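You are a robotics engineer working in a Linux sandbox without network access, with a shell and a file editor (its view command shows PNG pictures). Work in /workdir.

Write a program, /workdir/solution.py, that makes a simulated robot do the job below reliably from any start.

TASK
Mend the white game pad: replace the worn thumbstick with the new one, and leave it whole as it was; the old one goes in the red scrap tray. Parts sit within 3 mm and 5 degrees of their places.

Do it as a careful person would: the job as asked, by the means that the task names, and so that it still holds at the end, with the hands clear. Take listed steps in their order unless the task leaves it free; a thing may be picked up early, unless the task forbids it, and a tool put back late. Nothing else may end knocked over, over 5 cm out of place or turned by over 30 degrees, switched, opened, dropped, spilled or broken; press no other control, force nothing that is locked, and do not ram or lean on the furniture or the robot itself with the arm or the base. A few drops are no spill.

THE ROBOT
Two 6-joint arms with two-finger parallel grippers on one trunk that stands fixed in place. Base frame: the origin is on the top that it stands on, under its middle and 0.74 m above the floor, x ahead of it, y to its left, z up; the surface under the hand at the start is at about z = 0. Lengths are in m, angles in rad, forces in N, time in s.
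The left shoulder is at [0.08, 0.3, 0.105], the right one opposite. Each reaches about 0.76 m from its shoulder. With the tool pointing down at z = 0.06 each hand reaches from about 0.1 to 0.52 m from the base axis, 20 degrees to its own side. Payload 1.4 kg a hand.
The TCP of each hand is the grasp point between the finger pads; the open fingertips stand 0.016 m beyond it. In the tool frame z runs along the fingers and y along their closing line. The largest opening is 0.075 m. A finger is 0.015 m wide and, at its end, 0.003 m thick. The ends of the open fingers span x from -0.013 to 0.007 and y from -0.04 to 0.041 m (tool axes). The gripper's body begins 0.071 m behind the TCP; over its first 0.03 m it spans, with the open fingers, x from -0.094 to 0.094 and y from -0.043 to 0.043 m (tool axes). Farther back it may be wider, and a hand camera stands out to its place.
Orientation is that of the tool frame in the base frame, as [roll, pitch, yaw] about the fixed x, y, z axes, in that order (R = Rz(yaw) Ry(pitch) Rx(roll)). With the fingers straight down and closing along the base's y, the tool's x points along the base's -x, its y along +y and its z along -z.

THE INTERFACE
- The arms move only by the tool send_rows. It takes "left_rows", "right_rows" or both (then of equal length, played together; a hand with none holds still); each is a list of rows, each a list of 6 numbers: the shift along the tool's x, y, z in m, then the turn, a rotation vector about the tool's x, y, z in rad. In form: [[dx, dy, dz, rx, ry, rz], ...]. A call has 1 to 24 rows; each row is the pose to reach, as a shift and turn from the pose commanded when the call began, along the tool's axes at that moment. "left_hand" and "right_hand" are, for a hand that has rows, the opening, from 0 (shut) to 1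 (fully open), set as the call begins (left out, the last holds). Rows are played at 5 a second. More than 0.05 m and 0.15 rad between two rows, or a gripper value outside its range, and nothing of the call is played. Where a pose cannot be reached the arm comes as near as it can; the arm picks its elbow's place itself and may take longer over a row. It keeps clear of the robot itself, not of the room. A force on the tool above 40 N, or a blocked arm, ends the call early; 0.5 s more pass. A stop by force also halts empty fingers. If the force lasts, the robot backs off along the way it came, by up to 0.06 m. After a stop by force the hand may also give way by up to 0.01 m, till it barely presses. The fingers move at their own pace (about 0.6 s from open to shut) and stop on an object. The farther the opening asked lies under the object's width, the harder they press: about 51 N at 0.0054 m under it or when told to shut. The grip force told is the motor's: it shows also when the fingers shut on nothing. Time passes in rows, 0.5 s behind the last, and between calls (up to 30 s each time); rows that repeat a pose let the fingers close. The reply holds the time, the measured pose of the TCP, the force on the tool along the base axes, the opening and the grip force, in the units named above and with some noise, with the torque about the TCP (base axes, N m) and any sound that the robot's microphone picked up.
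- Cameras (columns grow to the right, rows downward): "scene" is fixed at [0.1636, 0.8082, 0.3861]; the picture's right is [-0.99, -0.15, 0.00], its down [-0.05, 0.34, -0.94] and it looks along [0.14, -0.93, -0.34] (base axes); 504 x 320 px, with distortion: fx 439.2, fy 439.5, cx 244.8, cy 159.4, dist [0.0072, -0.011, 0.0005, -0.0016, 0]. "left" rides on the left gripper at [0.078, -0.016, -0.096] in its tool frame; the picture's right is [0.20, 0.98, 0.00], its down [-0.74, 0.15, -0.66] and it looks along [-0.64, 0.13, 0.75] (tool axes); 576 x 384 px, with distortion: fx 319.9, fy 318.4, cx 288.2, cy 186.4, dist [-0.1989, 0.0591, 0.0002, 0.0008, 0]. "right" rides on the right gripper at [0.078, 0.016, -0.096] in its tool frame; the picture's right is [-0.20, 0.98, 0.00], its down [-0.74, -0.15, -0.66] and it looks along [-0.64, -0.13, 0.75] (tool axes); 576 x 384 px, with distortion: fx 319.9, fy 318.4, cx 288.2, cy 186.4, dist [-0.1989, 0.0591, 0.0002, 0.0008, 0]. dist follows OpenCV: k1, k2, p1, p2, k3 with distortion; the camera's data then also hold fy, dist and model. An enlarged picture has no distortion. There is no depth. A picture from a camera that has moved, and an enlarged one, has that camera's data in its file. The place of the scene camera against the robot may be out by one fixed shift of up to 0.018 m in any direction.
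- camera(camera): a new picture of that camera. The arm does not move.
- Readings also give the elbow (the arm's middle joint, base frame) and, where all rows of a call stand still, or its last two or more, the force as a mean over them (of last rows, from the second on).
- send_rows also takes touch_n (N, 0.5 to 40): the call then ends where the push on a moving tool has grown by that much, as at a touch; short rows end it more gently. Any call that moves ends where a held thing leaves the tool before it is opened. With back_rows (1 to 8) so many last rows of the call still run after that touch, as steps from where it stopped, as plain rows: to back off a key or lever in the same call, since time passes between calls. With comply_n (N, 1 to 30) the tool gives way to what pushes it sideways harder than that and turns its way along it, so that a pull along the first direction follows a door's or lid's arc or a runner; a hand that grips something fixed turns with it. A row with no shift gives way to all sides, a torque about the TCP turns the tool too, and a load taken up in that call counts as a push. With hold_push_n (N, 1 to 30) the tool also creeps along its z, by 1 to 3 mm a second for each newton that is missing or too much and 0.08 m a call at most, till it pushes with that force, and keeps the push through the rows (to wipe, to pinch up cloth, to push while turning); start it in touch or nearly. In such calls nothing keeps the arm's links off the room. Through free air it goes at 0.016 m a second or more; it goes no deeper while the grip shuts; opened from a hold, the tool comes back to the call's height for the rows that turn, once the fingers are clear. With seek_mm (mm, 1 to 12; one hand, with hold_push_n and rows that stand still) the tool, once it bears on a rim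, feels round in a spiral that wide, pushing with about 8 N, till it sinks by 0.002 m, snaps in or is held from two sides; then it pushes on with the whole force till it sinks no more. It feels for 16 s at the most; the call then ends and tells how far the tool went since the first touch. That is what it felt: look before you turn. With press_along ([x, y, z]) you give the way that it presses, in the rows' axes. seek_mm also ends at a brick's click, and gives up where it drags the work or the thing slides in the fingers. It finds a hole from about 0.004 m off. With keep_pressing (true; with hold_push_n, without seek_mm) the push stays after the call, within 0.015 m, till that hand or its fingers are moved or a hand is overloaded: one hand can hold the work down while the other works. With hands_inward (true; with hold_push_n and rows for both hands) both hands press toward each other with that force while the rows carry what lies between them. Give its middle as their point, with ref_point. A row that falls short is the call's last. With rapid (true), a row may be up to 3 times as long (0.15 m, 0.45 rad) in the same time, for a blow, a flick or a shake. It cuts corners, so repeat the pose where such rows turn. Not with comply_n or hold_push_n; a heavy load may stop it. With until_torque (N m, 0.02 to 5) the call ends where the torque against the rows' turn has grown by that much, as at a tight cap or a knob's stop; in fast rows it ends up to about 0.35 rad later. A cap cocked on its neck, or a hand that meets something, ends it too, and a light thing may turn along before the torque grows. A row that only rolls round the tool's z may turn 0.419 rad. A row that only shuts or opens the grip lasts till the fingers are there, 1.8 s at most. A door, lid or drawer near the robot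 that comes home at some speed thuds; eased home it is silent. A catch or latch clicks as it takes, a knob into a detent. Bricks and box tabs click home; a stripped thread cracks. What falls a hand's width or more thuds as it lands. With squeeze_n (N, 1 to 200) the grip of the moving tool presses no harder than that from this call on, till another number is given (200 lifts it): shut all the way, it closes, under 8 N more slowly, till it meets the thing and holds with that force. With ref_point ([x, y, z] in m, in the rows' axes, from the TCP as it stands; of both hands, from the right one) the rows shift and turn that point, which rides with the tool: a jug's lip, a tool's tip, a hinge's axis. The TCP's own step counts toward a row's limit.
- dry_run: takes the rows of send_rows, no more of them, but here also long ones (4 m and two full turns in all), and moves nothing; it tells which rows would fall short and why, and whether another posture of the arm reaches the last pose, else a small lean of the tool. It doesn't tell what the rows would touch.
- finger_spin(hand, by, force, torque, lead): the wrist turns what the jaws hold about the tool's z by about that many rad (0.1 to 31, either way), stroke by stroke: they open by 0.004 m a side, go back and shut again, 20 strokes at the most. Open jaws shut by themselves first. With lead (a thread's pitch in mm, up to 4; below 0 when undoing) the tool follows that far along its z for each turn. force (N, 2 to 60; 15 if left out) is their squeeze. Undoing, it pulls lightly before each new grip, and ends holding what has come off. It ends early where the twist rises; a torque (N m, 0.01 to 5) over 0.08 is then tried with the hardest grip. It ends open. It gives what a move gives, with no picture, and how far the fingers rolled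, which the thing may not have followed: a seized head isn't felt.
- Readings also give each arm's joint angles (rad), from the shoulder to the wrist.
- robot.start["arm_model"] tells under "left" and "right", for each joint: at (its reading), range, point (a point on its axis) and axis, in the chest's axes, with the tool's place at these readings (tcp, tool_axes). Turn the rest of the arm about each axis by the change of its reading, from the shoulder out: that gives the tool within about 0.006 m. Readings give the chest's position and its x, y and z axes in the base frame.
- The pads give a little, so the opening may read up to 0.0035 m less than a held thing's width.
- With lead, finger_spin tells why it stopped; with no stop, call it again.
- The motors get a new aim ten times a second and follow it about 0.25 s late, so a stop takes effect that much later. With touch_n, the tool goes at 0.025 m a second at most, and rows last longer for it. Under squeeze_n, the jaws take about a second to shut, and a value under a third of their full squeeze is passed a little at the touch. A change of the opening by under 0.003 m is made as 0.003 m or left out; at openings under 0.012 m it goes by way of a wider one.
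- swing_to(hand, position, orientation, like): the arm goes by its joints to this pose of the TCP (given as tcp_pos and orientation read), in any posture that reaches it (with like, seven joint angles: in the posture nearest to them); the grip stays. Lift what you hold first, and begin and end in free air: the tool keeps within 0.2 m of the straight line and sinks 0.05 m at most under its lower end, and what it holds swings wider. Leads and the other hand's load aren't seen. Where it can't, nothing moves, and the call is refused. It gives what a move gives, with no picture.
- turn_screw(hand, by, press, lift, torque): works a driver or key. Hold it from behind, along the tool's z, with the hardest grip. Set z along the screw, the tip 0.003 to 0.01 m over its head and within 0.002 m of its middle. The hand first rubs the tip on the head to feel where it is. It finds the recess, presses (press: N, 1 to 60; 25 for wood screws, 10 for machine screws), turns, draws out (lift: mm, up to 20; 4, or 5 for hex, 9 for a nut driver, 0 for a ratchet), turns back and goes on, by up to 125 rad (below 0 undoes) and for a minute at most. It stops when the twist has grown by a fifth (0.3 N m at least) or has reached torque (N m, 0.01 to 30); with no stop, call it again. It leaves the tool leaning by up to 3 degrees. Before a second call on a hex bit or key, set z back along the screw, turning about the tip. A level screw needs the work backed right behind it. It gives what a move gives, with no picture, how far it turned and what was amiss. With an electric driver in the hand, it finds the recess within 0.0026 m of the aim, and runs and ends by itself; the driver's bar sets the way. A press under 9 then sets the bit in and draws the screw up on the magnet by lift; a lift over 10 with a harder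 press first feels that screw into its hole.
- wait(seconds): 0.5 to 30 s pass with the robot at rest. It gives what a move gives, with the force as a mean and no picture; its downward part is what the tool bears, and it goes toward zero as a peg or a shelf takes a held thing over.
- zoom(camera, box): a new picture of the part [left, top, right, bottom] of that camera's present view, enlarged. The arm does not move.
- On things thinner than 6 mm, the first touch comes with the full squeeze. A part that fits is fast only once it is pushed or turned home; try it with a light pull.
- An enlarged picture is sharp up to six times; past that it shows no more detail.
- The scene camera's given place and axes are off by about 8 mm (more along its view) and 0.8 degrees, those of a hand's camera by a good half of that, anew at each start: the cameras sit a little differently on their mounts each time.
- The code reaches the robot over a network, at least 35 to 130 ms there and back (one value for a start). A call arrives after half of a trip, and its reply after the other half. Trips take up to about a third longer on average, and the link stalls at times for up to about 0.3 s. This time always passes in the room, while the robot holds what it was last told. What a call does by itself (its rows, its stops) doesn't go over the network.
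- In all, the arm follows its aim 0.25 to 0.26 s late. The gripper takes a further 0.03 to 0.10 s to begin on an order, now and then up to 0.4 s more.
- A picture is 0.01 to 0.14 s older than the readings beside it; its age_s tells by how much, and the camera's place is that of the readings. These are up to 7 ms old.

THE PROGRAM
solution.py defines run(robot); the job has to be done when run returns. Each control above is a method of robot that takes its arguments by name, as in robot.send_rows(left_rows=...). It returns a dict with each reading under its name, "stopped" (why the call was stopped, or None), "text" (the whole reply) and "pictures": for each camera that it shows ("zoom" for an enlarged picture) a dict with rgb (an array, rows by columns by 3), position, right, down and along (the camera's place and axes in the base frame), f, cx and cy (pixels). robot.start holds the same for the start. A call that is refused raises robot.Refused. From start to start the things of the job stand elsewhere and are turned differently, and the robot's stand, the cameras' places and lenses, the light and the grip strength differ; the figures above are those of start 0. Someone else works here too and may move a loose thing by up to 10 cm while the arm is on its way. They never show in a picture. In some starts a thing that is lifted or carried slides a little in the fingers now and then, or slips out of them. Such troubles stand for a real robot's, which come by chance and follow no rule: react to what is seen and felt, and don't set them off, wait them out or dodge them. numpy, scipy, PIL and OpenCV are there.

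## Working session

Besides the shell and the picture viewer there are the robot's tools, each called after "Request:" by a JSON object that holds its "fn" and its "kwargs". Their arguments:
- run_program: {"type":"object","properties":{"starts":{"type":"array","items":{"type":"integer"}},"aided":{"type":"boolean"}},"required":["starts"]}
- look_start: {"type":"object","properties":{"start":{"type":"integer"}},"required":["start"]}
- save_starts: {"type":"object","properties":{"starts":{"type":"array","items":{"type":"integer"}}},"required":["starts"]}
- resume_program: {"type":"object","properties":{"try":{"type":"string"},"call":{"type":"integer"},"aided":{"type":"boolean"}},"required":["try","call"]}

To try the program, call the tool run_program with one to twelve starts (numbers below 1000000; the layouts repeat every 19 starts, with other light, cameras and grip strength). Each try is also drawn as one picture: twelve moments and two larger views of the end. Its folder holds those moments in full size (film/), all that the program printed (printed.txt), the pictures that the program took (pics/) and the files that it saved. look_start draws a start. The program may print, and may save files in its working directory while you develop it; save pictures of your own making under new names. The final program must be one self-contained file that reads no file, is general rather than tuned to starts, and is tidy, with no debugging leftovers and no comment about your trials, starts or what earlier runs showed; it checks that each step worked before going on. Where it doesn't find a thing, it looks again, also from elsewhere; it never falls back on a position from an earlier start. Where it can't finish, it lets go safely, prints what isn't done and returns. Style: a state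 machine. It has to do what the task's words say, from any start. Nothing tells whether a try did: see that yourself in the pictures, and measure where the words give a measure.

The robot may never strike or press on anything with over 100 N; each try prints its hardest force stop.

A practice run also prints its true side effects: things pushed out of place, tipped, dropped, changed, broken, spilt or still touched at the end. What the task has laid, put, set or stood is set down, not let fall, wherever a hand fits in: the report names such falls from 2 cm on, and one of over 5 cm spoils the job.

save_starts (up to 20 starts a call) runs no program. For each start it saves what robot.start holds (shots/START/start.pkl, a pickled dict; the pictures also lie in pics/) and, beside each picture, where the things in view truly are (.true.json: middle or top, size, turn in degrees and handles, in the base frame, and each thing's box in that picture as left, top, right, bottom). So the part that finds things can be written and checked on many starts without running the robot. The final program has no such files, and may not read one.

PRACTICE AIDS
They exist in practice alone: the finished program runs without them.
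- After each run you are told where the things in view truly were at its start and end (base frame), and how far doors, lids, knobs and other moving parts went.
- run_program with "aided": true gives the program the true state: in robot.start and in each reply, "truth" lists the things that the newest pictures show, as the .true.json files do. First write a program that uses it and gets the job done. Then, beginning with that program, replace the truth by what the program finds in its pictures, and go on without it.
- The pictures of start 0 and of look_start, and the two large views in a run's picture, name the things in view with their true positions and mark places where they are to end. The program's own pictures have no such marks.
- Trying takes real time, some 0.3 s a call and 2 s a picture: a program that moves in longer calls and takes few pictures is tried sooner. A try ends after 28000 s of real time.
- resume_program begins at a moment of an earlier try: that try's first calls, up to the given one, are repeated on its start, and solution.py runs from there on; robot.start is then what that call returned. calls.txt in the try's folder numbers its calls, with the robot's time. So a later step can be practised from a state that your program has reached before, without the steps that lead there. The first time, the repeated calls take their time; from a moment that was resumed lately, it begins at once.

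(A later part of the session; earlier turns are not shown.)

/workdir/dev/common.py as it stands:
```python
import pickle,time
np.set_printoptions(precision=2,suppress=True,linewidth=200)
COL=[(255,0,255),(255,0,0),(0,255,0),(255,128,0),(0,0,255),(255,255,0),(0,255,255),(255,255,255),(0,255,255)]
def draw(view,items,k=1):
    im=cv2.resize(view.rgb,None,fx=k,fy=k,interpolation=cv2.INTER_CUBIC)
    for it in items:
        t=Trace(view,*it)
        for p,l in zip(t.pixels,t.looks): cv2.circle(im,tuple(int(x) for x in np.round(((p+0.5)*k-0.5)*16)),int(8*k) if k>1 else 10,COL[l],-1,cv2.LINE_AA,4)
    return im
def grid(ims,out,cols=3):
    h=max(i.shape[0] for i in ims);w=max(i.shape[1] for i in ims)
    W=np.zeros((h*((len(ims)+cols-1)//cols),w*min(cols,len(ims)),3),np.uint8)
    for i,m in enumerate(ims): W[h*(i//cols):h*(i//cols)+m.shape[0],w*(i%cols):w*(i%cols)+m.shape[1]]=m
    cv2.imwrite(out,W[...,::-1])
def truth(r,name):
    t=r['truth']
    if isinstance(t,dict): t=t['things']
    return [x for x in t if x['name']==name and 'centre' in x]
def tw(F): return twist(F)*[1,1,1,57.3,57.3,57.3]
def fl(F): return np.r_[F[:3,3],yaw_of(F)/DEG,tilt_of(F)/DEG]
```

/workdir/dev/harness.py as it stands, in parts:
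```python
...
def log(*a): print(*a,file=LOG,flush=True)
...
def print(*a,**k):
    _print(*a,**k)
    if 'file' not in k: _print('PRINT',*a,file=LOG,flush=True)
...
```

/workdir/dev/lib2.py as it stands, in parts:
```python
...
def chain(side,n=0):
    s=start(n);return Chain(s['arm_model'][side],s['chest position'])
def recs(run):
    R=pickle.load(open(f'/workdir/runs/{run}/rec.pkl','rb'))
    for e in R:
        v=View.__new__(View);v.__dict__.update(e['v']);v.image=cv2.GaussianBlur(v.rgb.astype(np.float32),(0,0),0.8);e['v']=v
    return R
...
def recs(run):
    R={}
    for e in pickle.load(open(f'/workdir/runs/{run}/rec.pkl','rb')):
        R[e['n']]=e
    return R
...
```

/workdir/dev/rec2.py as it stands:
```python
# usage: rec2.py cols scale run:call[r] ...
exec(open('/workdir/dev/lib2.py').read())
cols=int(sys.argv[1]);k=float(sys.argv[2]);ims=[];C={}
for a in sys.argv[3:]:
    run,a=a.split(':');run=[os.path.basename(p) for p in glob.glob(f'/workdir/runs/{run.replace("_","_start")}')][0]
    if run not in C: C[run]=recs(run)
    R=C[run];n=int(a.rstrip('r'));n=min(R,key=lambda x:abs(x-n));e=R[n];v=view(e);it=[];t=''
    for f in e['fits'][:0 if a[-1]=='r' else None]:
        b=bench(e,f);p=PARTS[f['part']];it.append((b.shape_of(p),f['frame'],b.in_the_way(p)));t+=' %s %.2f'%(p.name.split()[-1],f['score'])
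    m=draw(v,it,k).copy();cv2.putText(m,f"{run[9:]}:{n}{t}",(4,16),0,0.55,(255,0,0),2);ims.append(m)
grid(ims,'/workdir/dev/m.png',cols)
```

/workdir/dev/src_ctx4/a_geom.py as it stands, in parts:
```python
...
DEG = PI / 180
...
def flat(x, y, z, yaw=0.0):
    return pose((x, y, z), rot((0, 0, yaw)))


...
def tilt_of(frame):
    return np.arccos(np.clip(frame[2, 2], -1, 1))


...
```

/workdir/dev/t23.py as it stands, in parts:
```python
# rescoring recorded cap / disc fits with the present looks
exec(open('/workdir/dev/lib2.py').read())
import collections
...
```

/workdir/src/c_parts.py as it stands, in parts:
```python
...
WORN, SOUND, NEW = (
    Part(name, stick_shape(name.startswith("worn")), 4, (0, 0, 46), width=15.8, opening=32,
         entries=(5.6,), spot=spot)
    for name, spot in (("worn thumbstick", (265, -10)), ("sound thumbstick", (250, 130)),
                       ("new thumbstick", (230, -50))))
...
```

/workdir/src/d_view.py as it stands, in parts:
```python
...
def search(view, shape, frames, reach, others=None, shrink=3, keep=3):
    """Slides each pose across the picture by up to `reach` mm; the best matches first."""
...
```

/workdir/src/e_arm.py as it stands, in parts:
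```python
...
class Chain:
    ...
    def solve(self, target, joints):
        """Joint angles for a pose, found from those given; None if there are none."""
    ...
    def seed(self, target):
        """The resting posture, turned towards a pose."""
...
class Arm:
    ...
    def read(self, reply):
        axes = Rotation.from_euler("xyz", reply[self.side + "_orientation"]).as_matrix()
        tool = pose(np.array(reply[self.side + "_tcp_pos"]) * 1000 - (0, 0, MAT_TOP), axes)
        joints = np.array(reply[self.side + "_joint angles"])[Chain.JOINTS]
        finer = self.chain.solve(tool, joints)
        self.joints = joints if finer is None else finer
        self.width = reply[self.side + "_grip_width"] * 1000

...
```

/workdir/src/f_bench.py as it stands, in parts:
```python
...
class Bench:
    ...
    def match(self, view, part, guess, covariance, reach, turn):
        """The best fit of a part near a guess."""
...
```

View /workdir/dev/m.png

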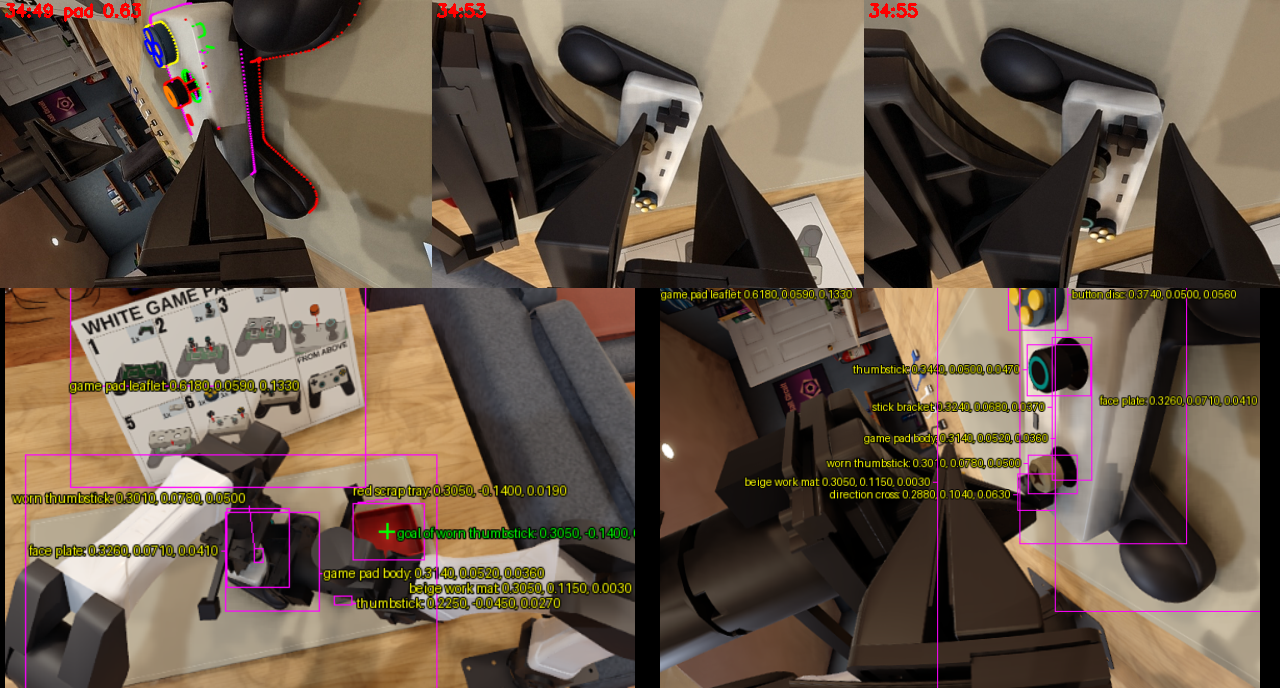

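```bash
cd /workdir && python3 dev/lg.py 041_start33 468 506 -v | cut -c1-120; python3 dev/rec2.py 3 0.75 041_33:482 041_33:485r 041_33:490r 041_33:503r 041_33:504r 041_33:506r
```

```text
041_start33
#469 l disc 0.70 len 69 d [0. -0. -0. -0.1 0. -0.]
#470 l pad 0.78 len 45 d [-0.2 -0.3 -0.1 -0.1 0.1 -0.1]
MEASURE [-1.3 0.3 4.6 0. 0.1 -0.]
from z 62.5
dip -3.5 z 61.6 [3.2 -2.5 -0.9]
land [0.4 -0. 0.4 0.1 -0. 0.] sag [-2. 2. -10. 3. -1. -1.]
#473 l disc 0.71 len 69 d [-0. -0. 0.1 0. -0. 0.]
#474 l pad 0.79 len 43 d [-0.1 0. 0.3 -0. -0. 0.2]
MEASURE [0.2 -0.3 8.4 -0.1 -0.5 -0.2]
from z 66.1
dip 9.5 z 60.9 [0.4 -0.4 2.7]
#476 l disc 0.70 len 69 d [0. 0. -0.1 -0.1 0. -0.]
#477 l pad 0.78 len 44 d [0.3 -0. -0.2 -0. -0. -0.]
MEASURE [-0.2 0. 3.3 -0.1 -0.1 -0.4]
[477] RELEASE t=791
strain left 0 [0.1 0.3 3.5 0. 0.5 0.] [0.4 0.4 -1.4]
grip (38,) w 37.5
[480] INSPECT t=797
#481 l pad 0.77 len 54 d [-0.9 0.8 -0.2 -0. 0. -0.1]
#482 l disc 0.76 len 100 d [-0.1 0.1 0.3 0.8 -0.9 -0.2]
OFF button disc [-0.1 0.1 0.3 0.8 -0.9 -0.2]
[482] PRESS t=797
land [0.8 1.2 -2.3 -0.1 -0.1 -0.1] sag [-1. 5. -10. 1. -1. -0.]
#485 l pad 0.67 len 50 d [0.7 -0.6 0.1 -0.1 -0.1 0.]
land [-0.6 0.7 -2.2 0.1 -0.4 0.2] sag [-0. 8. -10. 1. -1. 3.]
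#487 l pad 0.65 len 48 d [0.1 0.3 0. -0. -0. -0.]
from z 71.6
dip 8.2 z 71.4 [-6.8 4.3 4.7]
strain left -6 [-0.3 1.1 0.2 -0. 0. -0.2] [-8.3 6.1 4.1]
strain left -10 [-0.1 0.3 0.7 0. 0.2 -0.1] [-5.2 4.2 9.4]
strain left -14 [-0.3 0.8 1. 0. 0.2 -0.2] [-1.3 1.7 13.3]
strain left -18 [-0.8 0.2 1.5 -0.1 0.3 -0.1] [-5.3 3.3 17.2]
strain left -22 [-0.9 -0.4 1.9 -0.1 0.4 0.] [-2.4 2.4 21.5]
strain left -26 [-0.5 -0.9 2.7 -0.2 0.5 0.1] [-0.7 1.2 25.5]
strain left -30 [0.5 -0.7 7.4 -0.2 1.4 -0.1] [-1.7 1.3 27.3]
strain left -34 [0.7 -1. 7.9 -0.2 1.6 -0.1] [-4.5 3.5 29.9]
call 497 send_rows [] stopped in row 3 (left hand): the arm was blocked; the commanded pose is now the measured one
PRINT Trouble in state 'press': the left arm was stopped: stopped in row 3 (left hand): the arm was blocked; the command
[497] RECOVER t=817
grip (38,) w 37.7
[499] LOCATE t=821
#503 l pad 0.66 len 51 d [-0.5 -0. -0.9 -0. 0. 0.3]
#504 l disc 0.14 len 100 d [0.7 0.3 8.9 1.2 1.4 -2.4]
OFF button disc None
```

View /workdir/dev/m.png

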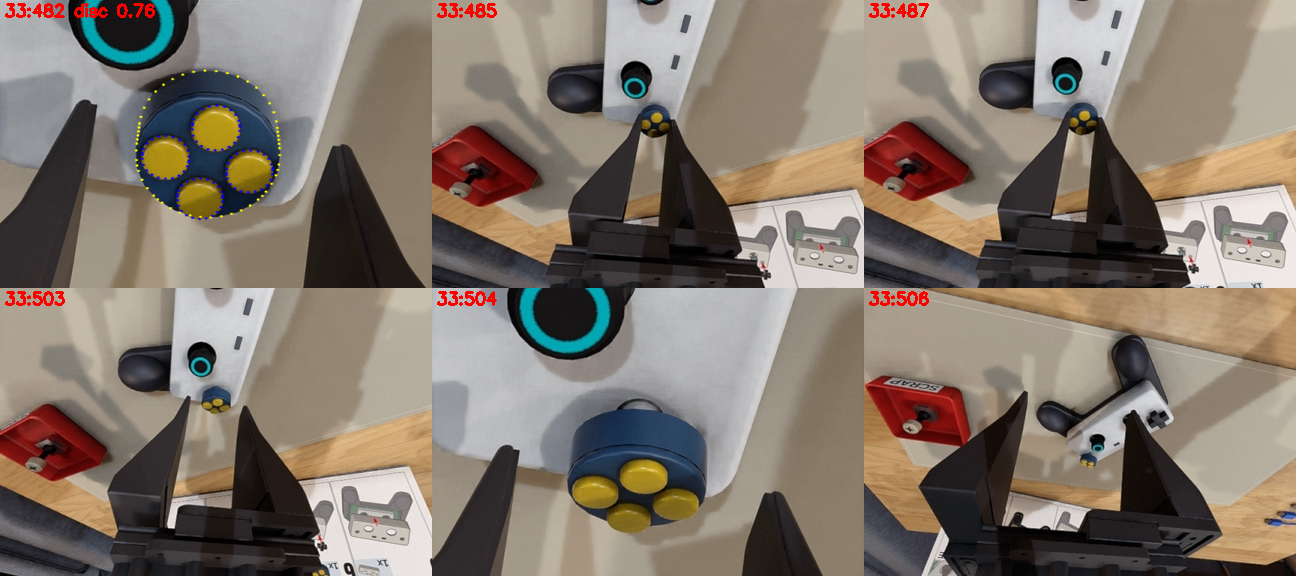

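```bash
cd /workdir && cat > dev/t24.py <<'EOF'
exec(open('/workdir/dev/lib2.py').read())
run=os.path.basename(glob.glob('/workdir/runs/'+sys.argv[1].replace('_','_start'))[0]);R=recs(run)
for n in sorted(R):
    if int(sys.argv[2])<=n<=int(sys.argv[3]):
        e=R[n];print(n,e['side'],e['tool'][:3,3].round(1),'tilt %.1f'%(180-tilt_of(e['tool'])/DEG),'w %.1f'%e['width'],[(f['part'].split()[-1],round(f['score'],2),fl(f['frame']).round(1).tolist()) for f in e['fits']])
EOF
python3 dev/t24.py 041_33 474 488; sed -n 476,486p runs/041_start33/calls.txt; python3 dev/t24.py 041_35 405 425
```

```text
474 left [372.7  44.7  66.4] tilt 1.2 w 22.5 [('pad', np.float64(0.79), [327.7, 67.6, 0.3, -36.9, 0.1])]
476 left [372.8  44.9  60.9] tilt 1.6 w 22.5 [('disc', np.float64(0.7), [373.9, 44.2, 43.1, -37.4, 0.2])]
477 left [372.8  44.9  60.9] tilt 1.6 w 22.5 [('pad', np.float64(0.78), [327.9, 67.5, -0.2, -36.9, 0.0])]
481 left [372.5  46.1  66.2] tilt 2.0 w 37.5 [('pad', np.float64(0.77), [327.6, 68.8, -0.2, -37.0, 0.1])]
482 left [372.6  45.8  66.4] tilt 1.9 w 37.5 [('disc', np.float64(0.76), [373.8, 45.0, 40.3, -37.2, 1.2])]
485 left [374.1  46.2  71.7] tilt 0.5 w 19.8 [('pad', np.float64(0.67), [327.9, 67.4, 0.1, -36.9, 0.1])]
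487 left [375.   44.6  71.6] tilt 0.9 w 19.8 [('pad', np.float64(0.65), [328.0, 68.2, 0.0, -37.0, 0.0])]
476 791.4 s zoom
477 791.5 s zoom
478 793.2 s send_rows
479 794.6 s send_rows
480 796.6 s send_rows
481 796.6 s zoom
482 796.9 s zoom
483 799.0 s send_rows
484 801.6 s send_rows
485 801.6 s zoom
486 804.5 s send_rows
406 left [274.1 237.   17.6] tilt 0.1 w 38.9 [('disc', np.float64(0.62), [275.1, 236.5, 0.0, -35.5, 0.1])]
409 left [368.8  51.4  88.4] tilt 0.5 w 22.6 [('pad', np.float64(0.78), [325.4, 71.2, 4.3, -35.9, 1.0])]
410 left [367.7  51.9  83.4] tilt 1.3 w 22.6 [('disc', np.float64(0.69), [368.6, 51.1, 65.8, -35.5, 0.8])]
414 left [369.5  50.   67. ] tilt 1.1 w 22.6 [('disc', np.float64(0.69), [370.4, 49.4, 49.5, -35.6, 0.5])]
415 left [369.5  50.   67. ] tilt 1.1 w 22.6 [('pad', np.float64(0.82), [323.4, 71.7, 0.2, -35.8, 0.2])]
417 left [369.6  49.8  56.6] tilt 2.0 w 22.6 [('disc', np.float64(0.66), [370.1, 49.4, 39.3, -35.8, 0.8])]
418 left [369.6  49.8  56.6] tilt 2.0 w 22.6 [('pad', np.float64(0.81), [323.2, 71.7, -0.3, -35.8, 0.0])]
422 left [367.6  52.6  77.8] tilt 2.7 w 37.4 [('pad', np.float64(0.78), [322.5, 73.1, 0.5, -35.7, 0.1])]
423 left [368.   51.9  77.4] tilt 2.5 w 37.4 [('disc', np.float64(0.75), [369.7, 50.0, 40.0, -35.8, 0.7])]
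```

```bash
cd /workdir && python3 dev/lg.py 041_start39 204 240 -v | cut -c1-110; python3 dev/lg.py 041_start42 190 203 -v | cut -c1-110; python3 dev/lg.py 041_start47 255 282 -v | cut -c1-110
```

```text
041_start39
#205 r thumbstick 0.86 len 100 d [-0.2 -0.2 0.9 -0.7 -0.3 0.1]
[205] NEXT t=345
PRINT Done: worn thumbstick into the tray
[205] PLAN ('new thumbstick', 'onto its seat') t=345 real=521
way left [273. -145. 0. -179. 0.] -> [299. 80. 14. -31. 0.] True
[205] FIND t=345
#209 l thumbstick 0.75 len 100 d [-0.4 1.9 4.6 -0.1 -0.3 -3.3]
[209] GRASP t=358
land [-1.9 -0.9 0.1 0. -0.2 0.] sag [-2. -2. -10. 8. -2. -1.]
#211 l thumbstick 0.71 len 100 d [0.4 0.3 0.6 0.1 -0.5 -0.4]
land [-0.3 0.2 5.8 0.5 0. 0.2] sag [-3. -8. -10. 10. -5. -0.]
#213 l thumbstick 0.73 len 93 d [-0. 0.2 -0.4 -0. 0. 0.1]
land [0.5 1.3 -7.1 -0.9 0.2 -0.1] sag [-3. -2. -6. 9. -3. -0.]
#215 l thumbstick 0.73 len 99 d [0.1 -0.3 0.5 0.1 -0.2 -0.1]
land [0.3 0.4 1. 0.1 0.1 -0.1] sag [-3. -5. -3. 8. -4. -2.]
#217 l thumbstick 0.72 len 94 d [-0.2 0. -0.1 -0. -0. 0.1]
land [-0.7 0.5 -3.2 -0.3 0. 0.1] sag [-4. -3. -1. 6. -4. -2.]
#219 l thumbstick 0.68 len 98 d [0.2 -0.5 0.2 -0.1 -0.1 -0.1]
land [-0.4 -0.3 2.8 0.4 -0.1 0.1] sag [-4. -7. 0. 5. -4. -1.]
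#221 l thumbstick 0.74 len 92 d [-0.2 0.7 -0. 0.1 0.2 0.]
land [0.3 -0.6 -2.3 -0. 0.2 -0.1] sag [-4. -4. 0. 3. -5. -2.]
#223 l thumbstick 0.72 len 95 d [-0.1 -0.4 0.2 -0.1 -0.1 0.]
PRINT Trouble in state 'grasp': the fingers do not get into place around the new thumbstick
[223] RECOVER t=378
grip (32,) w 31.9
[225] LOCATE t=382
#230 r thumbstick 0.81 len 100 d [-1.2 0.2 -0.8 0.3 -0.1 13.]
[230] PLAN ('new thumbstick', 'onto its seat') t=396 real=567
way left [278. -146. 0. -179. 0.] -> [299. 80. 14. -31. 0.] True
[230] FIND t=396
#234 l thumbstick 0.76 len 100 d [0.5 3.2 -0.7 0.1 0.3 -2.6]
[234] GRASP t=415
land [-0.6 -1.6 0.8 0. -0.2 -0.2] sag [-4. -0. -6. 7. -4. -3.]
#236 l thumbstick 0.71 len 100 d [0.4 -0. 0.2 -0. -0.3 -0.2]
land [-0.8 0.3 3.1 0.4 0.1 0.1] sag [-5. -5. -3. 6. -6. -4.]
#238 l thumbstick 0.73 len 93 d [-0.1 0.2 0.2 -0. 0. 0.]
land [-0.2 -0.2 -3.2 -0.4 0. 0.1] sag [-5. 1. -7. 7. -4. -3.]
#240 l thumbstick 0.72 len 97 d [-0.2 -0.2 0.2 -0. -0. 0.]
land [1. 0.7 -1.1 -0.3 0.3 0.] sag [-5. 3. -10. 11. -6. -2.]
041_start42
#190 r pad 0.68 len 78 d [0. 0.1 -0. -0. -0. 0.1]
land [0.1 -1. 1.7 0.3 0.1 0.1] sag [-4. 3. -5. 2. -1. 1.]
#192 r pad 0.67 len 76 d [-0.1 -0. -0. -0. -0. -0.]
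land [0.5 -0.9 0. 0.2 -0.2 -0.1] sag [-5. 4. -6. 1. -3. 0.]
#194 r pad 0.68 len 77 d [0.2 0. 0. -0. -0. -0.1]
grip (0, 45) w 15.6
[195] LIFT t=354
#196 r thumbstick 0.58 len 60 d [0.4 0.3 -0.3 -0.1 -0.3 -0.]
#197 r pad 0.75 len 49 d [0.3 0.3 -0.2 -0. -0. -0.]
MEASURE [0.6 -0.4 -0.8 -0. -0.1 0.]
#199 r thumbstick 0.68 len 77 d [-0.3 0.1 0.9 0. -0.5 0.2]
#200 r pad 0.78 len 49 d [0.1 0.3 -0.4 -0. 0. -0.]
MEASURE [0.1 -0.6 4. 0.5 -0.2 0.1]
PRINT Trouble in state 'lift': the worn thumbstick has not come clear of the pad
[200] RECOVER t=358
[200] UNLOAD t=358
[202] SET_DOWN t=364
from z 51.3
dip 8 z 39.9 [-0.5 0.8 2.]
from z 39.9
dip 8 z 39.2 [-3.7 -4.2 7.3]
strain right 0 [-0. 0.1 0.3 -0.1 0.3 0.] [-2.4 -2.1 -0.2]
grip (32,) w 31.5
041_start47
#256 l cap 0.98 len 92 d [-0.2 0.8 -3.4 -0.5 0.6 0.1]
[256] GRASP t=439
land [0. 0.9 -0.2 -0.6 0.1 -0.3] sag [-1. -5. -2. -1. -1. -4.]
#258 l cap 0.90 len 100 d [0.1 0.1 0.5 -0.1 0. -0.]
grip (0, 45) w 11.9
[259] CARRY t=445
#261 l pad 0.65 len 91 d [2.6 -1.2 4.3 0.1 -0.3 -0.3]
#262 l cap 0.97 len 33 d [-0.3 -0.2 0.9 -0.2 -0. 0.]
[262] FIT t=449
land [0.7 -0.5 0.2 0.3 -0.2 0.1] sag [-3. -3. -4. 2. -2. -5.]
land [0.1 -0.1 -1.1 0.2 -0.1 0.2] sag [-3. -2. -4. 2. -2. -3.]
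#265 l cap 0.69 len 33 d [0. -0.1 0.2 0.1 0. -0.]
#266 l pad 0.66 len 89 d [0.3 0.3 0.5 0.1 -0.1 -0.]
MEASURE [0.6 -0.4 10.2 0.1 -0.7 -0.2]
from z 54.4
dip 9.5 z 47.1 [-1.2 0.2 3.4]
#268 l cap 0.31 len 33 d [-0. -0.1 0.1 -0. 0. 0.]
#269 l pad 0.65 len 86 d [0. -0. -0.3 0. 0. -0.]
MEASURE [-0.7 -0.6 3.2 -0.3 0.5 -0.3]
[269] RELEASE t=458
strain left 0 [0.5 -0. 0.9 -0.2 0.2 0.] [-2.4 1.8 0.4]
grip (25,) w 24.9
[272] INSPECT t=464
#273 l pad 0.66 len 89 d [-0.5 -0.5 -0.8 -0.1 0.2 -0.]
#274 l cap 0.12 len 58 d [0.1 -0.2 -2.8 0.3 0.1 0.]
OFF lock cap None
PRINT Trouble in state 'inspect': the lock cap is not on its seat
[274] RECOVER t=464
grip (25,) w 24.9
[276] LOCATE t=468
#278 l pad 0.64 len 91 d [0. 0.6 0.1 -0. 0. 0.]
#279 l cap 0.13 len 62 d [-0.1 -0.2 -1.9 0.3 -0.1 -0.]
OFF lock cap None
#282 l cap 0.69 len 29 d [0.6 -2. 2.1 -0.2 -0.2 -0.1]
```

```bash
cd /workdir && python3 dev/rec2.py 4 0.55 041_47:265 041_47:268 041_47:269 041_47:274r 041_47:279r 041_50:351 041_50:352 041_50:277 041_49:165 041_33:330 041_37:331 041_37:332
```

```text
(no output)
```

View /workdir/dev/m.png

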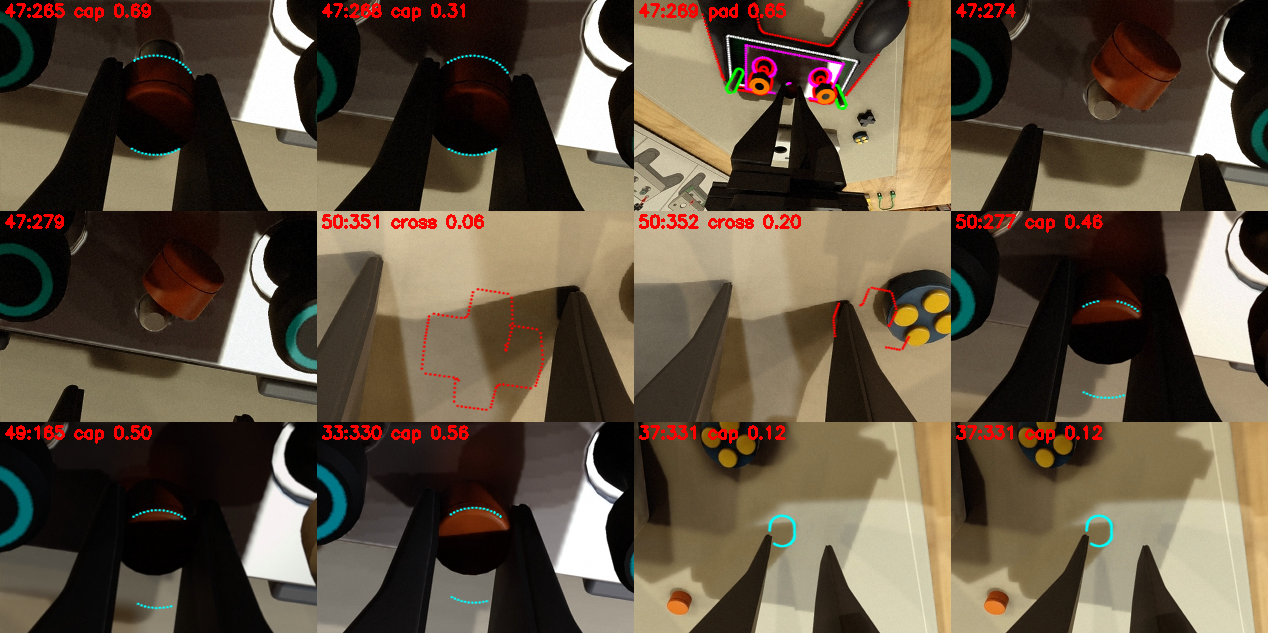

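```bash
cd /workdir && python3 dev/t24.py 041_47 256 274 | sed 's/np.float64//g'; python3 dev/rec2.py 3 0.75 041_47:258 041_47:262 041_47:265r 041_47:268r 041_47:274r 041_47:273 && python3 - <<'EOF'
import cv2,numpy as np
a=cv2.imread('/workdir/dev/m.png');cv2.imwrite('/workdir/dev/m.png',(255*(a/255.)**0.45).astype(np.uint8))
EOF
```

```text
256 left [260.4 289.7  40.4] tilt 1.2 w 25.1 [('cap', (0.98), [266.9, 288.9, -3.4, -34.9, 0.7])]
258 left [269.5 290.3  18.7] tilt 0.7 w 25.1 [('cap', (0.9), [269.9, 289.0, 0.5, -34.9, 0.1])]
261 left [327.7  77.6  86.7] tilt 0.9 w 11.9 [('pad', (0.65), [324.9, 69.0, 4.3, -35.9, 0.3])]
262 left [328.3  77.5  82.3] tilt 1.2 w 11.9 [('cap', (0.97), [327.3, 76.8, 65.0, -35.8, 0.9])]
265 left [330.9  75.7  54.9] tilt 0.3 w 11.9 [('cap', (0.69), [330.2, 74.9, 37.7, -36.1, 0.8])]
266 left [330.9  75.7  54.9] tilt 0.3 w 11.9 [('pad', (0.66), [325.4, 69.1, 0.5, -35.9, 0.1])]
268 left [329.8  76.1  47.1] tilt 1.1 w 11.9 [('cap', (0.31), [328.7, 75.4, 30.0, -36.2, 0.6])]
269 left [329.8  76.1  47.1] tilt 1.1 w 11.9 [('pad', (0.65), [325.0, 69.1, -0.3, -35.9, 0.0])]
273 left [328.8  76.5  65.4] tilt 1.6 w 24.9 [('pad', (0.66), [324.3, 69.0, -0.8, -35.9, 0.2])]
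274 left [329.3  76.4  66.1] tilt 1.4 w 24.9 [('cap', (0.12), [329.6, 75.1, 24.2, -35.9, 0.3])]
```

View /workdir/dev/m.png

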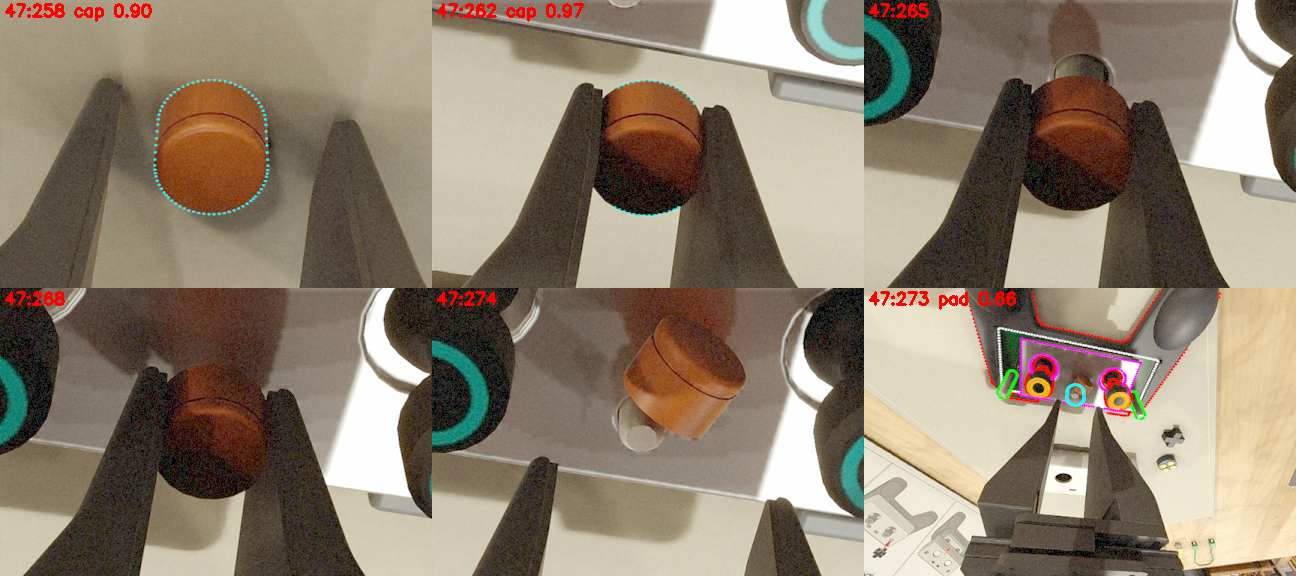

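```bash
cd /workdir && python3 dev/lg.py 041_start48 262 335 -v | cut -c1-100 | grep -v "from z" | sed 's/ sag.*//' | awk '{printf "%s; ", $0} /MEASURE|\[[0-9]+\] [A-Z]/ {print ""}'; python3 - <<'EOF'
exec(open('/workdir/dev/lib2.py').read())
c=chain('left');print(c.low,c.high)
for y in (-179,-89,1,91):
    T=flat(279,-148,11,y*DEG)@NEW.grasp;j=c.solve(T,c.seed(T));print(y,j)
EOF
```

```text
041_start48; #262 l bracket 0.70 len 100 d [-0.1 0.3 -0. 0.1 -0. -0.]; land [-0.9 -0.6 -1.4 -0.1 0. 0.]; #264 l bracket 0.73 len 100 d [-0. 0. -0.3 -0. 0.1 0.]; land [-1.2 -0.2 -1.9 0.1 -0.2 -0.2]; #266 l bracket 0.72 len 100 d [-0.1 -0. -0. 0. -0. 0.]; land [-0.3 1.3 -2.2 -0.2 -0.1 -0.]; #268 l bracket 0.70 len 100 d [0.1 -0.1 0.2 0. -0. -0.]; land [-0.9 0.8 -1.6 0. -0.3 -0.1]; #270 l bracket 0.71 len 100 d [0.1 -0. -0.2 -0. 0. 0.]; grip (0, 45) w 43.0; [271] CARRY t=476; 
#273 l pad 0.65 len 47 d [-5.1 0.3 4.6 -0. 0.6 -0.1]; #274 l bracket 0.67 len 93 d [0.1 0.6 -0.4 -0.1 -0.3 -0.1]; [274] FIT t=480; 
land [-1.4 0.3 6.2 -0.1 0.2 0.]; land [0.2 -0.1 4.9 -0.1 0.5 0.1]; land [-0.5 0.3 -0.1 -0.1 -0.2 0.1]; land [1.1 0.8 1.1 -0. 0.3 0.1]; land [0.4 -0.2 0.3 0.2 -0.2 -0.1]; #280 l bracket 0.63 len 93 d [0.1 0. -0.1 0. -0.1 0.]; #281 l pad 0.70 len 45 d [0.3 0.1 -0.2 -0. 0.1 0.]; MEASURE [-0.2 -0.5 33.3 -0.2 -1. 0.1]; 
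land [-1.4 -0.9 0.4 0.1 -0.1 -0.]; land [-0. -0.2 0.3 -0.2 0.1 -0.]; #284 l bracket 0.63 len 93 d [-0. -0. -0. -0. -0. -0.]; #285 l pad 0.69 len 46 d [-0.2 0. 0.1 -0. 0. 0.]; MEASURE [0.6 -0.2 33.1 0.1 -0.6 -0.]; 
dip 9.5 z 66.5 [-3.7 2.4 4.8]; #287 l bracket 0.63 len 91 d [0.3 -0.1 0. -0.1 0.5 0.]; #288 l pad 0.68 len 44 d [-0.2 0.1 -0.3 -0. 0. -0.]; MEASURE [-0.7 -0.2 28.2 -0.1 0.6 -0.1]; 
land [-1.6 -0.6 -9.2 0.3 -0.9 0.1]; land [-3.9 -0.8 -7.3 0. -1.6 -0.2]; land [-8.4 -0.6 -6.2 0.4 -2.5 0.2]; land [3.3 1. 6.3 -0.1 1. -0.2]; land [3.6 0.5 5.8 -0.2 1.2 -0.]; land [4.5 0.9 4.2 -0.1 1.4 0.1]; land [3.4 0.2 4.3 -0. 0.9 -0.1]; land [-0. 0.3 1.5 0. 0.1 -0.]; #297 l bracket 0.61 len 70 d [-0.4 -0.3 1.6 0.2 -9.1 0.5]; #298 l pad 0.64 len 46 d [0.2 -0.4 -0.4 0. -0.1 0.2]; MEASURE [0.2 0.3 11.7 0.1 -9.6 0.4]; 
land [-6. -1.2 -5.6 -0.1 -2.6 0.1]; land [-0. -0.1 -0.7 -0.1 0.1 -0.1]; #301 l bracket 0.69 len 67 d [0.8 -0.1 -0.6 -0.7 -3.7 -0.3]; #302 l pad 0.58 len 45 d [-1.5 0.1 0.9 0.1 0.7 -0.1]; MEASURE [2.7 -0.2 10.4 -0.8 -4.8 -0.2]; 
land [-5.2 -0.1 -7.5 0.4 -2.5 0.]; land [3.2 0.1 2.4 0.1 1.1 -0.1]; land [1.3 -0.4 2.7 -0. 0.6 -0.1]; land [-0.4 0.6 -1.1 -0.1 0.1 0.4]; #307 l bracket 0.72 len 68 d [0.1 0. -0.3 -0.6 -0.8 -0.2]; #308 l pad 0.38 len 43 d [-1.1 0.1 0.7 0.1 0. -0.]; MEASURE [2.6 0.5 11.1 -0.7 -1.3 -0.7]; 
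land [1. 0.3 6.3 0.1 1.7 -0.1]; land [-0.2 0.2 2.5 0.1 0.2 -0.1]; land [0.3 0.8 3.2 -0. 0.3 0.1]; land [-0.5 0.9 2.1 -0.1 0.1 -0.]; land [1.1 0. -2.6 -0.2 -0.1 -0.1]; land [-0.6 0. -2.3 -0.1 -0.5 -0.]; land [0.2 -0.5 -0.5 0.1 -0.3 0.2]; PRINT Trouble in state 'fit': the stick bracket does not line up with its seat; [315] RECOVER t=560; 
[315] UNLOAD t=560; 
[317] SET_DOWN t=568; 
dip 8 z 17.8 [-1.7 -0.2 2.8]; dip 8 z 16.0 [-0.9 -1.6 3.9]; strain left 0 [0.2 0.8 0.2 0. -0. -0.1] [-4.3 0.4 -0.2]; grip (58,) w 58.0; #324 l bracket 0.79 len 100 d [0.9 0.2 -4.5 -0.5 -0.6 -0.1]; [324] PLAN ('stick bracket', 'onto its seat') t=579 real=826; 
way left [392. 281. 0. -36. 0.] -> [327. 69. 19. -36. 0.] True; [324] FIND t=579; 
#326 l bracket 0.68 len 100 d [1.9 0. -1. 0.1 -0.5 -0.]; [326] GRASP t=581; 
land [0.7 -0.3 -2.3 -0.2 0. -0.3]; #328 l bracket 0.70 len 100 d [0.9 0.4 0.3 0.6 -0.3 0.6]; land [1.2 -1.3 -1.7 0.1 0.5 -0.2]; #330 l bracket 0.71 len 100 d [0. 0.2 -0.2 0.1 0. 0.1]; land [-2.9 -1. -1.7 -0. -0.1 -0.]; #332 l bracket 0.73 len 100 d [-0. 0.1 -0.1 0. 0. -0.1]; land [-0.3 -1.3 -2. 0. -0.2 0.4]; #334 l bracket 0.71 len 100 d [-0.1 0. 0.1 0. -0. 0.1]; land [-0.7 1.4 -2. 0. -0.2 0.1]; [-2.58 -1.54  0.03 -1.54  0.03 -2.06] [3.02 2.06 3.05 1.54 3.11 2.06]
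-179 [ 1.2   0.94  0.7   1.5   1.57 -1.93]
-89 None
1 None
91 [1.08 0.79 0.97 1.38 1.57 2.66]
```

```bash
cd /workdir && python3 dev/lg.py 041_start48 344 470 -v | cut -c1-100 | grep -v "from z\|#" | sed 's/ sag.*//;s/^land.*/L/' | awk '{printf "%s; ", $0} /\[[0-9]+\] [A-Z]/ {print ""}'; python3 dev/rec2.py 4 0.55 041_48:288 041_48:298r 041_48:308r 041_48:350r 041_48:375r 041_48:412r 041_48:424r 041_48:440r 041_48:446r 041_48:460r 041_48:470r 041_48:480r
```

```text
041_start48; [344] FIT t=608; 
L; L; L; L; MEASURE [0. 0.2 33.7 -0.2 -0.9 -0.2]; L; L; L; L; L; MEASURE [0.5 0.3 33.6 0.1 -0.8 0.1]; dip 9.5 z 67.3 [-2.4 0.3 4.4]; MEASURE [0. -0.5 29.2 -0. -0.3 0.]; dip -3.5 z 67.3 [3.9 -3.6 -0.3]; L; L; L; L; L; L; L; L; L; MEASURE [0.6 0.1 33. -0. -0.7 -0.]; dip 9.5 z 67.2 [-5.3 4.6 3.2]; MEASURE [0.7 0. 28.9 -0.2 -0.1 -0.]; dip -3.5 z 67.2 [3.4 -4.9 1.1]; L; L; L; L; MEASURE [0.9 -0.2 34.1 -0.3 -0.7 -0.1]; dip 9.5 z 67.0 [-3.1 1.2 3.9]; MEASURE [1.5 0.1 28.8 -0.4 -0. -0.1]; dip -3.5 z 67.2 [5.8 -5.3 0.5]; L; MEASURE [-0.6 0. 31.2 0. -0.4 0.]; dip 9.5 z 67.2 [-4.4 3.1 5.3]; MEASURE [0.5 0.1 28.8 -0.3 -0.2 -0.1]; dip -3.5 z 67.5 [6.2 -5.9 0.9]; L; L; L; L; MEASURE [0.2 0.6 31.5 -0.2 -0.3 -0.]; dip 9.5 z 66.8 [-4.9 3.6 5.]; MEASURE [1.1 0.8 28.7 -0.4 -0.1 -0.1]; dip -3.5 z 67.2 [2.2 -2. 1.2]; L; L; L; L; L; L; L; MEASURE [0.4 -1.4 32.9 -0.2 -0.6 -0.2]; dip 9.5 z 66.9 [-6.1 3.8 3.2]; MEASURE [0.4 -0.9 28.9 -0.2 -0. -0.]; dip -3.5 z 67.7 [4.7 -4.6 1.1]; PRINT Trouble in state 'fit': the stick bracket does not slip into place; [416] RECOVER t=730; 
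[416] UNLOAD t=730; 
[418] SET_DOWN t=736; 
dip 8 z 17.6 [-2.9 -0.1 3.7]; dip 8 z 16.3 [-3. 0.2 6.3]; strain left 0 [-0.1 -0.5 -0.2 0.1 0.1 0.1] [-3.6 0.2 0.1]; grip (58,) w 58.0; [425] PLAN ('stick bracket', 'onto its seat') t=746 real=1064; 
way left [391. 281. 0. -36. 0.] -> [328. 69. 19. -36. 0.] True; [425] FIND t=746; 
[427] GRASP t=748; 
L; L; L; L; L; L; L; PRINT Trouble in state 'grasp': the fingers do not get into place around the stick bracket; [441] RECOVER t=769; 
grip (58,) w 58.0; [443] LOCATE t=773; 
[446] PLAN ('stick bracket', 'onto its seat') t=776 real=1121; 
way left [386. 282. 0. -37. 0.] -> [328. 69. 19. -36. 0.] True; [446] FIND t=776; 
[448] GRASP t=795; 
L; L; L; L; L; L; L; PRINT Trouble in state 'grasp': the fingers do not get into place around the stick bracket; [462] RECOVER t=816; 
grip (58,) w 58.0; [464] LOCATE t=821; 
[467] PLAN ('stick bracket', 'onto its seat') t=824 real=1212; 
way left [384. 282. 0. -37. 0.] -> [328. 69. 19. -36. 0.] True; [467] FIND t=824; 
```

View /workdir/dev/m.png

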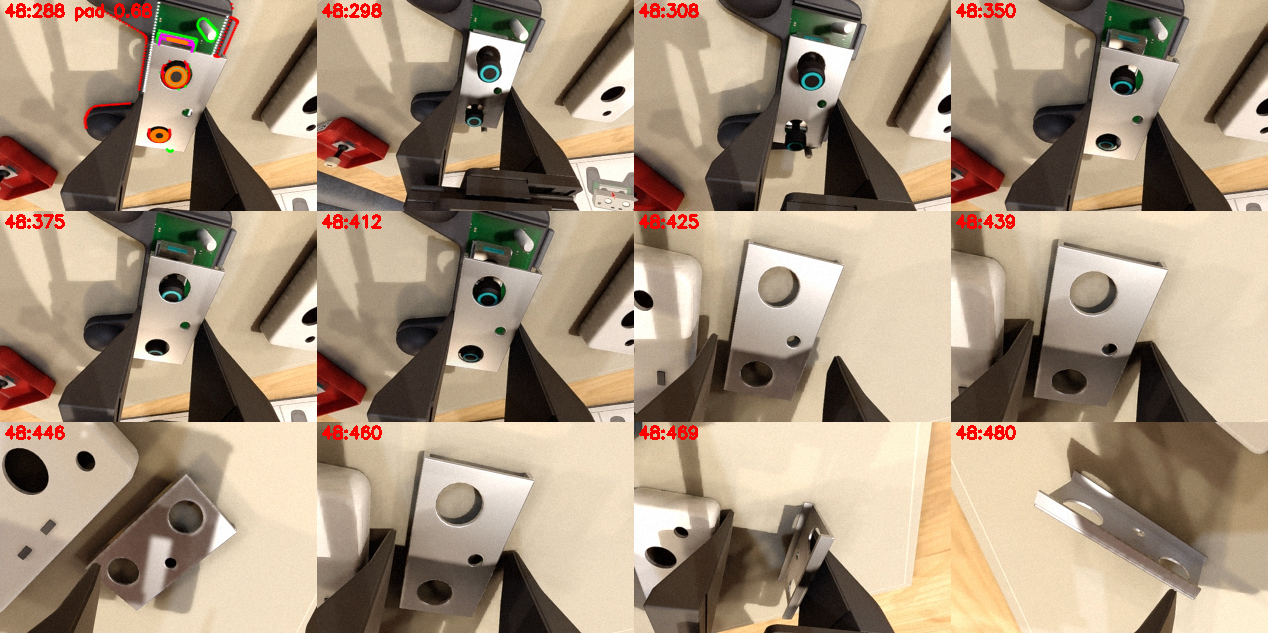

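```bash
cd /workdir && cat > dev/t25.py <<'EOF'
import re,glob,collections,sys,numpy as np
out=collections.defaultdict(list);dips=collections.defaultdict(list)
for f in sorted(sum([glob.glob(f'/workdir/runs/{a}*/log.txt') for a in sys.argv[1:]],[])):
    st=None;run=f.split('start')[1].split('/')[0];ld=False
    for l in open(f):
        m=re.match(r"\[(\d+)\] (\w+) (?:\('(.*?)', '(.*?)'\))?",l)
        if m: st=m[2];part=m[3]
        v=lambda:[float(x) for x in re.search(r'\[(.*?)\]',l)[1].split()]
        if l.startswith('   dip') and st=='FIT' and float(l.split()[1])>0: ld=True
        if 'MEASURE' in l:
            last=v()
            if ld: dips[part].append(f'{run}:{last[2]:.1f}');ld=False
        if 'strain' in l and st=='RELEASE': out[part].append(last[2]-v()[2])
for k in out: print(k,np.round(sorted(out[k]),1),'\n   ',' '.join(dips[k]))
EOF
python3 dev/t25.py 040 041; grep -h "OFF new" runs/04[01]*/log.txt | cut -c22-60 | tr -s ' ' | tr '\n' ' '
```

```text
new thumbstick [-2.  -1.7 -1.6 -1.5 -1.3 -1.3 -1.2 -1.2 -1.2 -1.1 -1.  -0.6 -0.6  2.
  2.8  3.2] 
    22:2.1 24:-1.2 25:-1.1 26:-1.4 27:-0.9 32:-1.2 33:-1.5 35:-0.0 36:3.1 37:-1.2 38:-0.5 42:-1.4 47:2.5 48:-0.9 49:2.6 50:-0.8
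stick bracket [-2.1 -1.9 -1.3 -1.3 -1.2 -1.1 -1.1 -0.9 -0.9 -0.8 -0.6 -0.2  0.1  0.1
  0.6] 
    22:23.0 22:2.4 24:21.3 24:3.6 25:24.1 25:1.3 26:22.4 26:0.0 27:24.1 27:1.8 32:23.9 32:0.8 33:21.3 33:0.8 35:24.2 35:0.5 36:21.8 36:2.4 37:27.6 37:2.3 38:25.5 38:0.7 42:25.1 42:4.4 47:23.0 47:-0.5 48:28.2 48:29.2 48:28.9 48:28.8 48:28.8 48:28.7 48:28.9 49:22.8 49:1.4 50:23.5 50:3.3
face plate [0.5 0.8 1.  1.  1.  1.4 1.5 1.6 1.7 1.7 1.7 1.8 1.8 1.9] 
    22:20.7 22:11.3 22:4.5 24:11.5 24:2.6 25:10.7 25:1.8 26:10.3 26:0.9 27:11.9 27:1.9 32:9.6 32:1.3 33:10.2 33:1.6 35:12.3 35:1.8 36:11.2 36:1.4 37:10.9 37:1.6 38:12.1 38:2.8 42:11.5 42:2.7 49:12.2 49:3.9 50:13.0 50:4.1
direction cross [-0.6 -0.6 -0.6 -0.3 -0.2 -0.2 -0.2  0.   0.1  0.1  0.1  0.2  0.4  0.6] 
    22:0.2 24:0.1 25:0.4 26:-0.1 27:-0.4 32:0.3 33:0.3 35:-0.0 36:-0.3 37:0.1 38:-0.0 42:-0.2 49:-0.1 50:0.5
button disc [-1.5 -0.8 -0.6 -0.4 -0.4 -0.4 -0.4 -0.2 -0.2 -0.1  0.1  0.2  0.4  2.2] 
    22:1.6 24:0.0 25:2.0 26:0.5 27:3.7 32:0.1 33:4.6 33:3.3 35:-0.4 36:-0.2 37:2.0 38:1.1 42:0.7 49:-0.6 50:2.3
lock cap [-1.4 -1.4 -1.3 -1.3 -1.3 -1.  -0.9 -0.8 -0.7 -0.7  0.6  1.6  2.3  4.4] 
    24:-0.3 25:-0.6 26:2.7 27:1.5 32:0.5 33:3.4 35:1.1 36:-0.6 37:2.4 38:0.8 42:-0.5 47:3.2 49:0.1 50:4.4
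 [ 0. -0.2 -0.2 -0.2 -0. -0.3]  [ 0. 0.5 -0.2 0.8 -0.1 -0.2]  [ 0.1 -0.3 -0.4 -0.1 -0. -0.3]  [ 0.2 -0.3 -0.6 -0.4 -0. -0.2]  [ 0.2 -0.1 -0.5 -0. -0.1 -0.1]  [ 0.2 0.2 -0.4 0.5 -0.2 -0. ]  [ 0.3 -0. -0.7 -0.1 -0.1 -0.3]  [ 0.1 -0.1 -0.4 -0. -0.1 -0.3]  [ 0.1 -0.3 -0.4 -0.2 -0. -0.2]  [ 0.1 -0. -0.4 -0.1 -0.1 -0.3]  [ 0.1 0.3 -0.8 0.3 -0. -0.3]  [ 0.1 -0.1 -0.5 0. 0. -0.2]  [ 0.6 -0.3 -0.8 -0.4 -0.3 -0. ]  [ 0. 0.3 -0.3 0.3 -0. 0. ]  [ 0.6 0.3 0.1 0.6 -0.5 -0.6]  [ 0.3 0.3 -0.1 0.5 -0.3 0.1]  [ 0.5 0.4 0. 0.6 -0.5 -0.4]  [ 0.1 0.3 -0.2 0.4 -0.3 0.1]  [ 0.2 0.4 -0.1 0.4 -0.3 0.1]  [ 0.1 -0.1 -0.4 0. 0. -0.2] 
```

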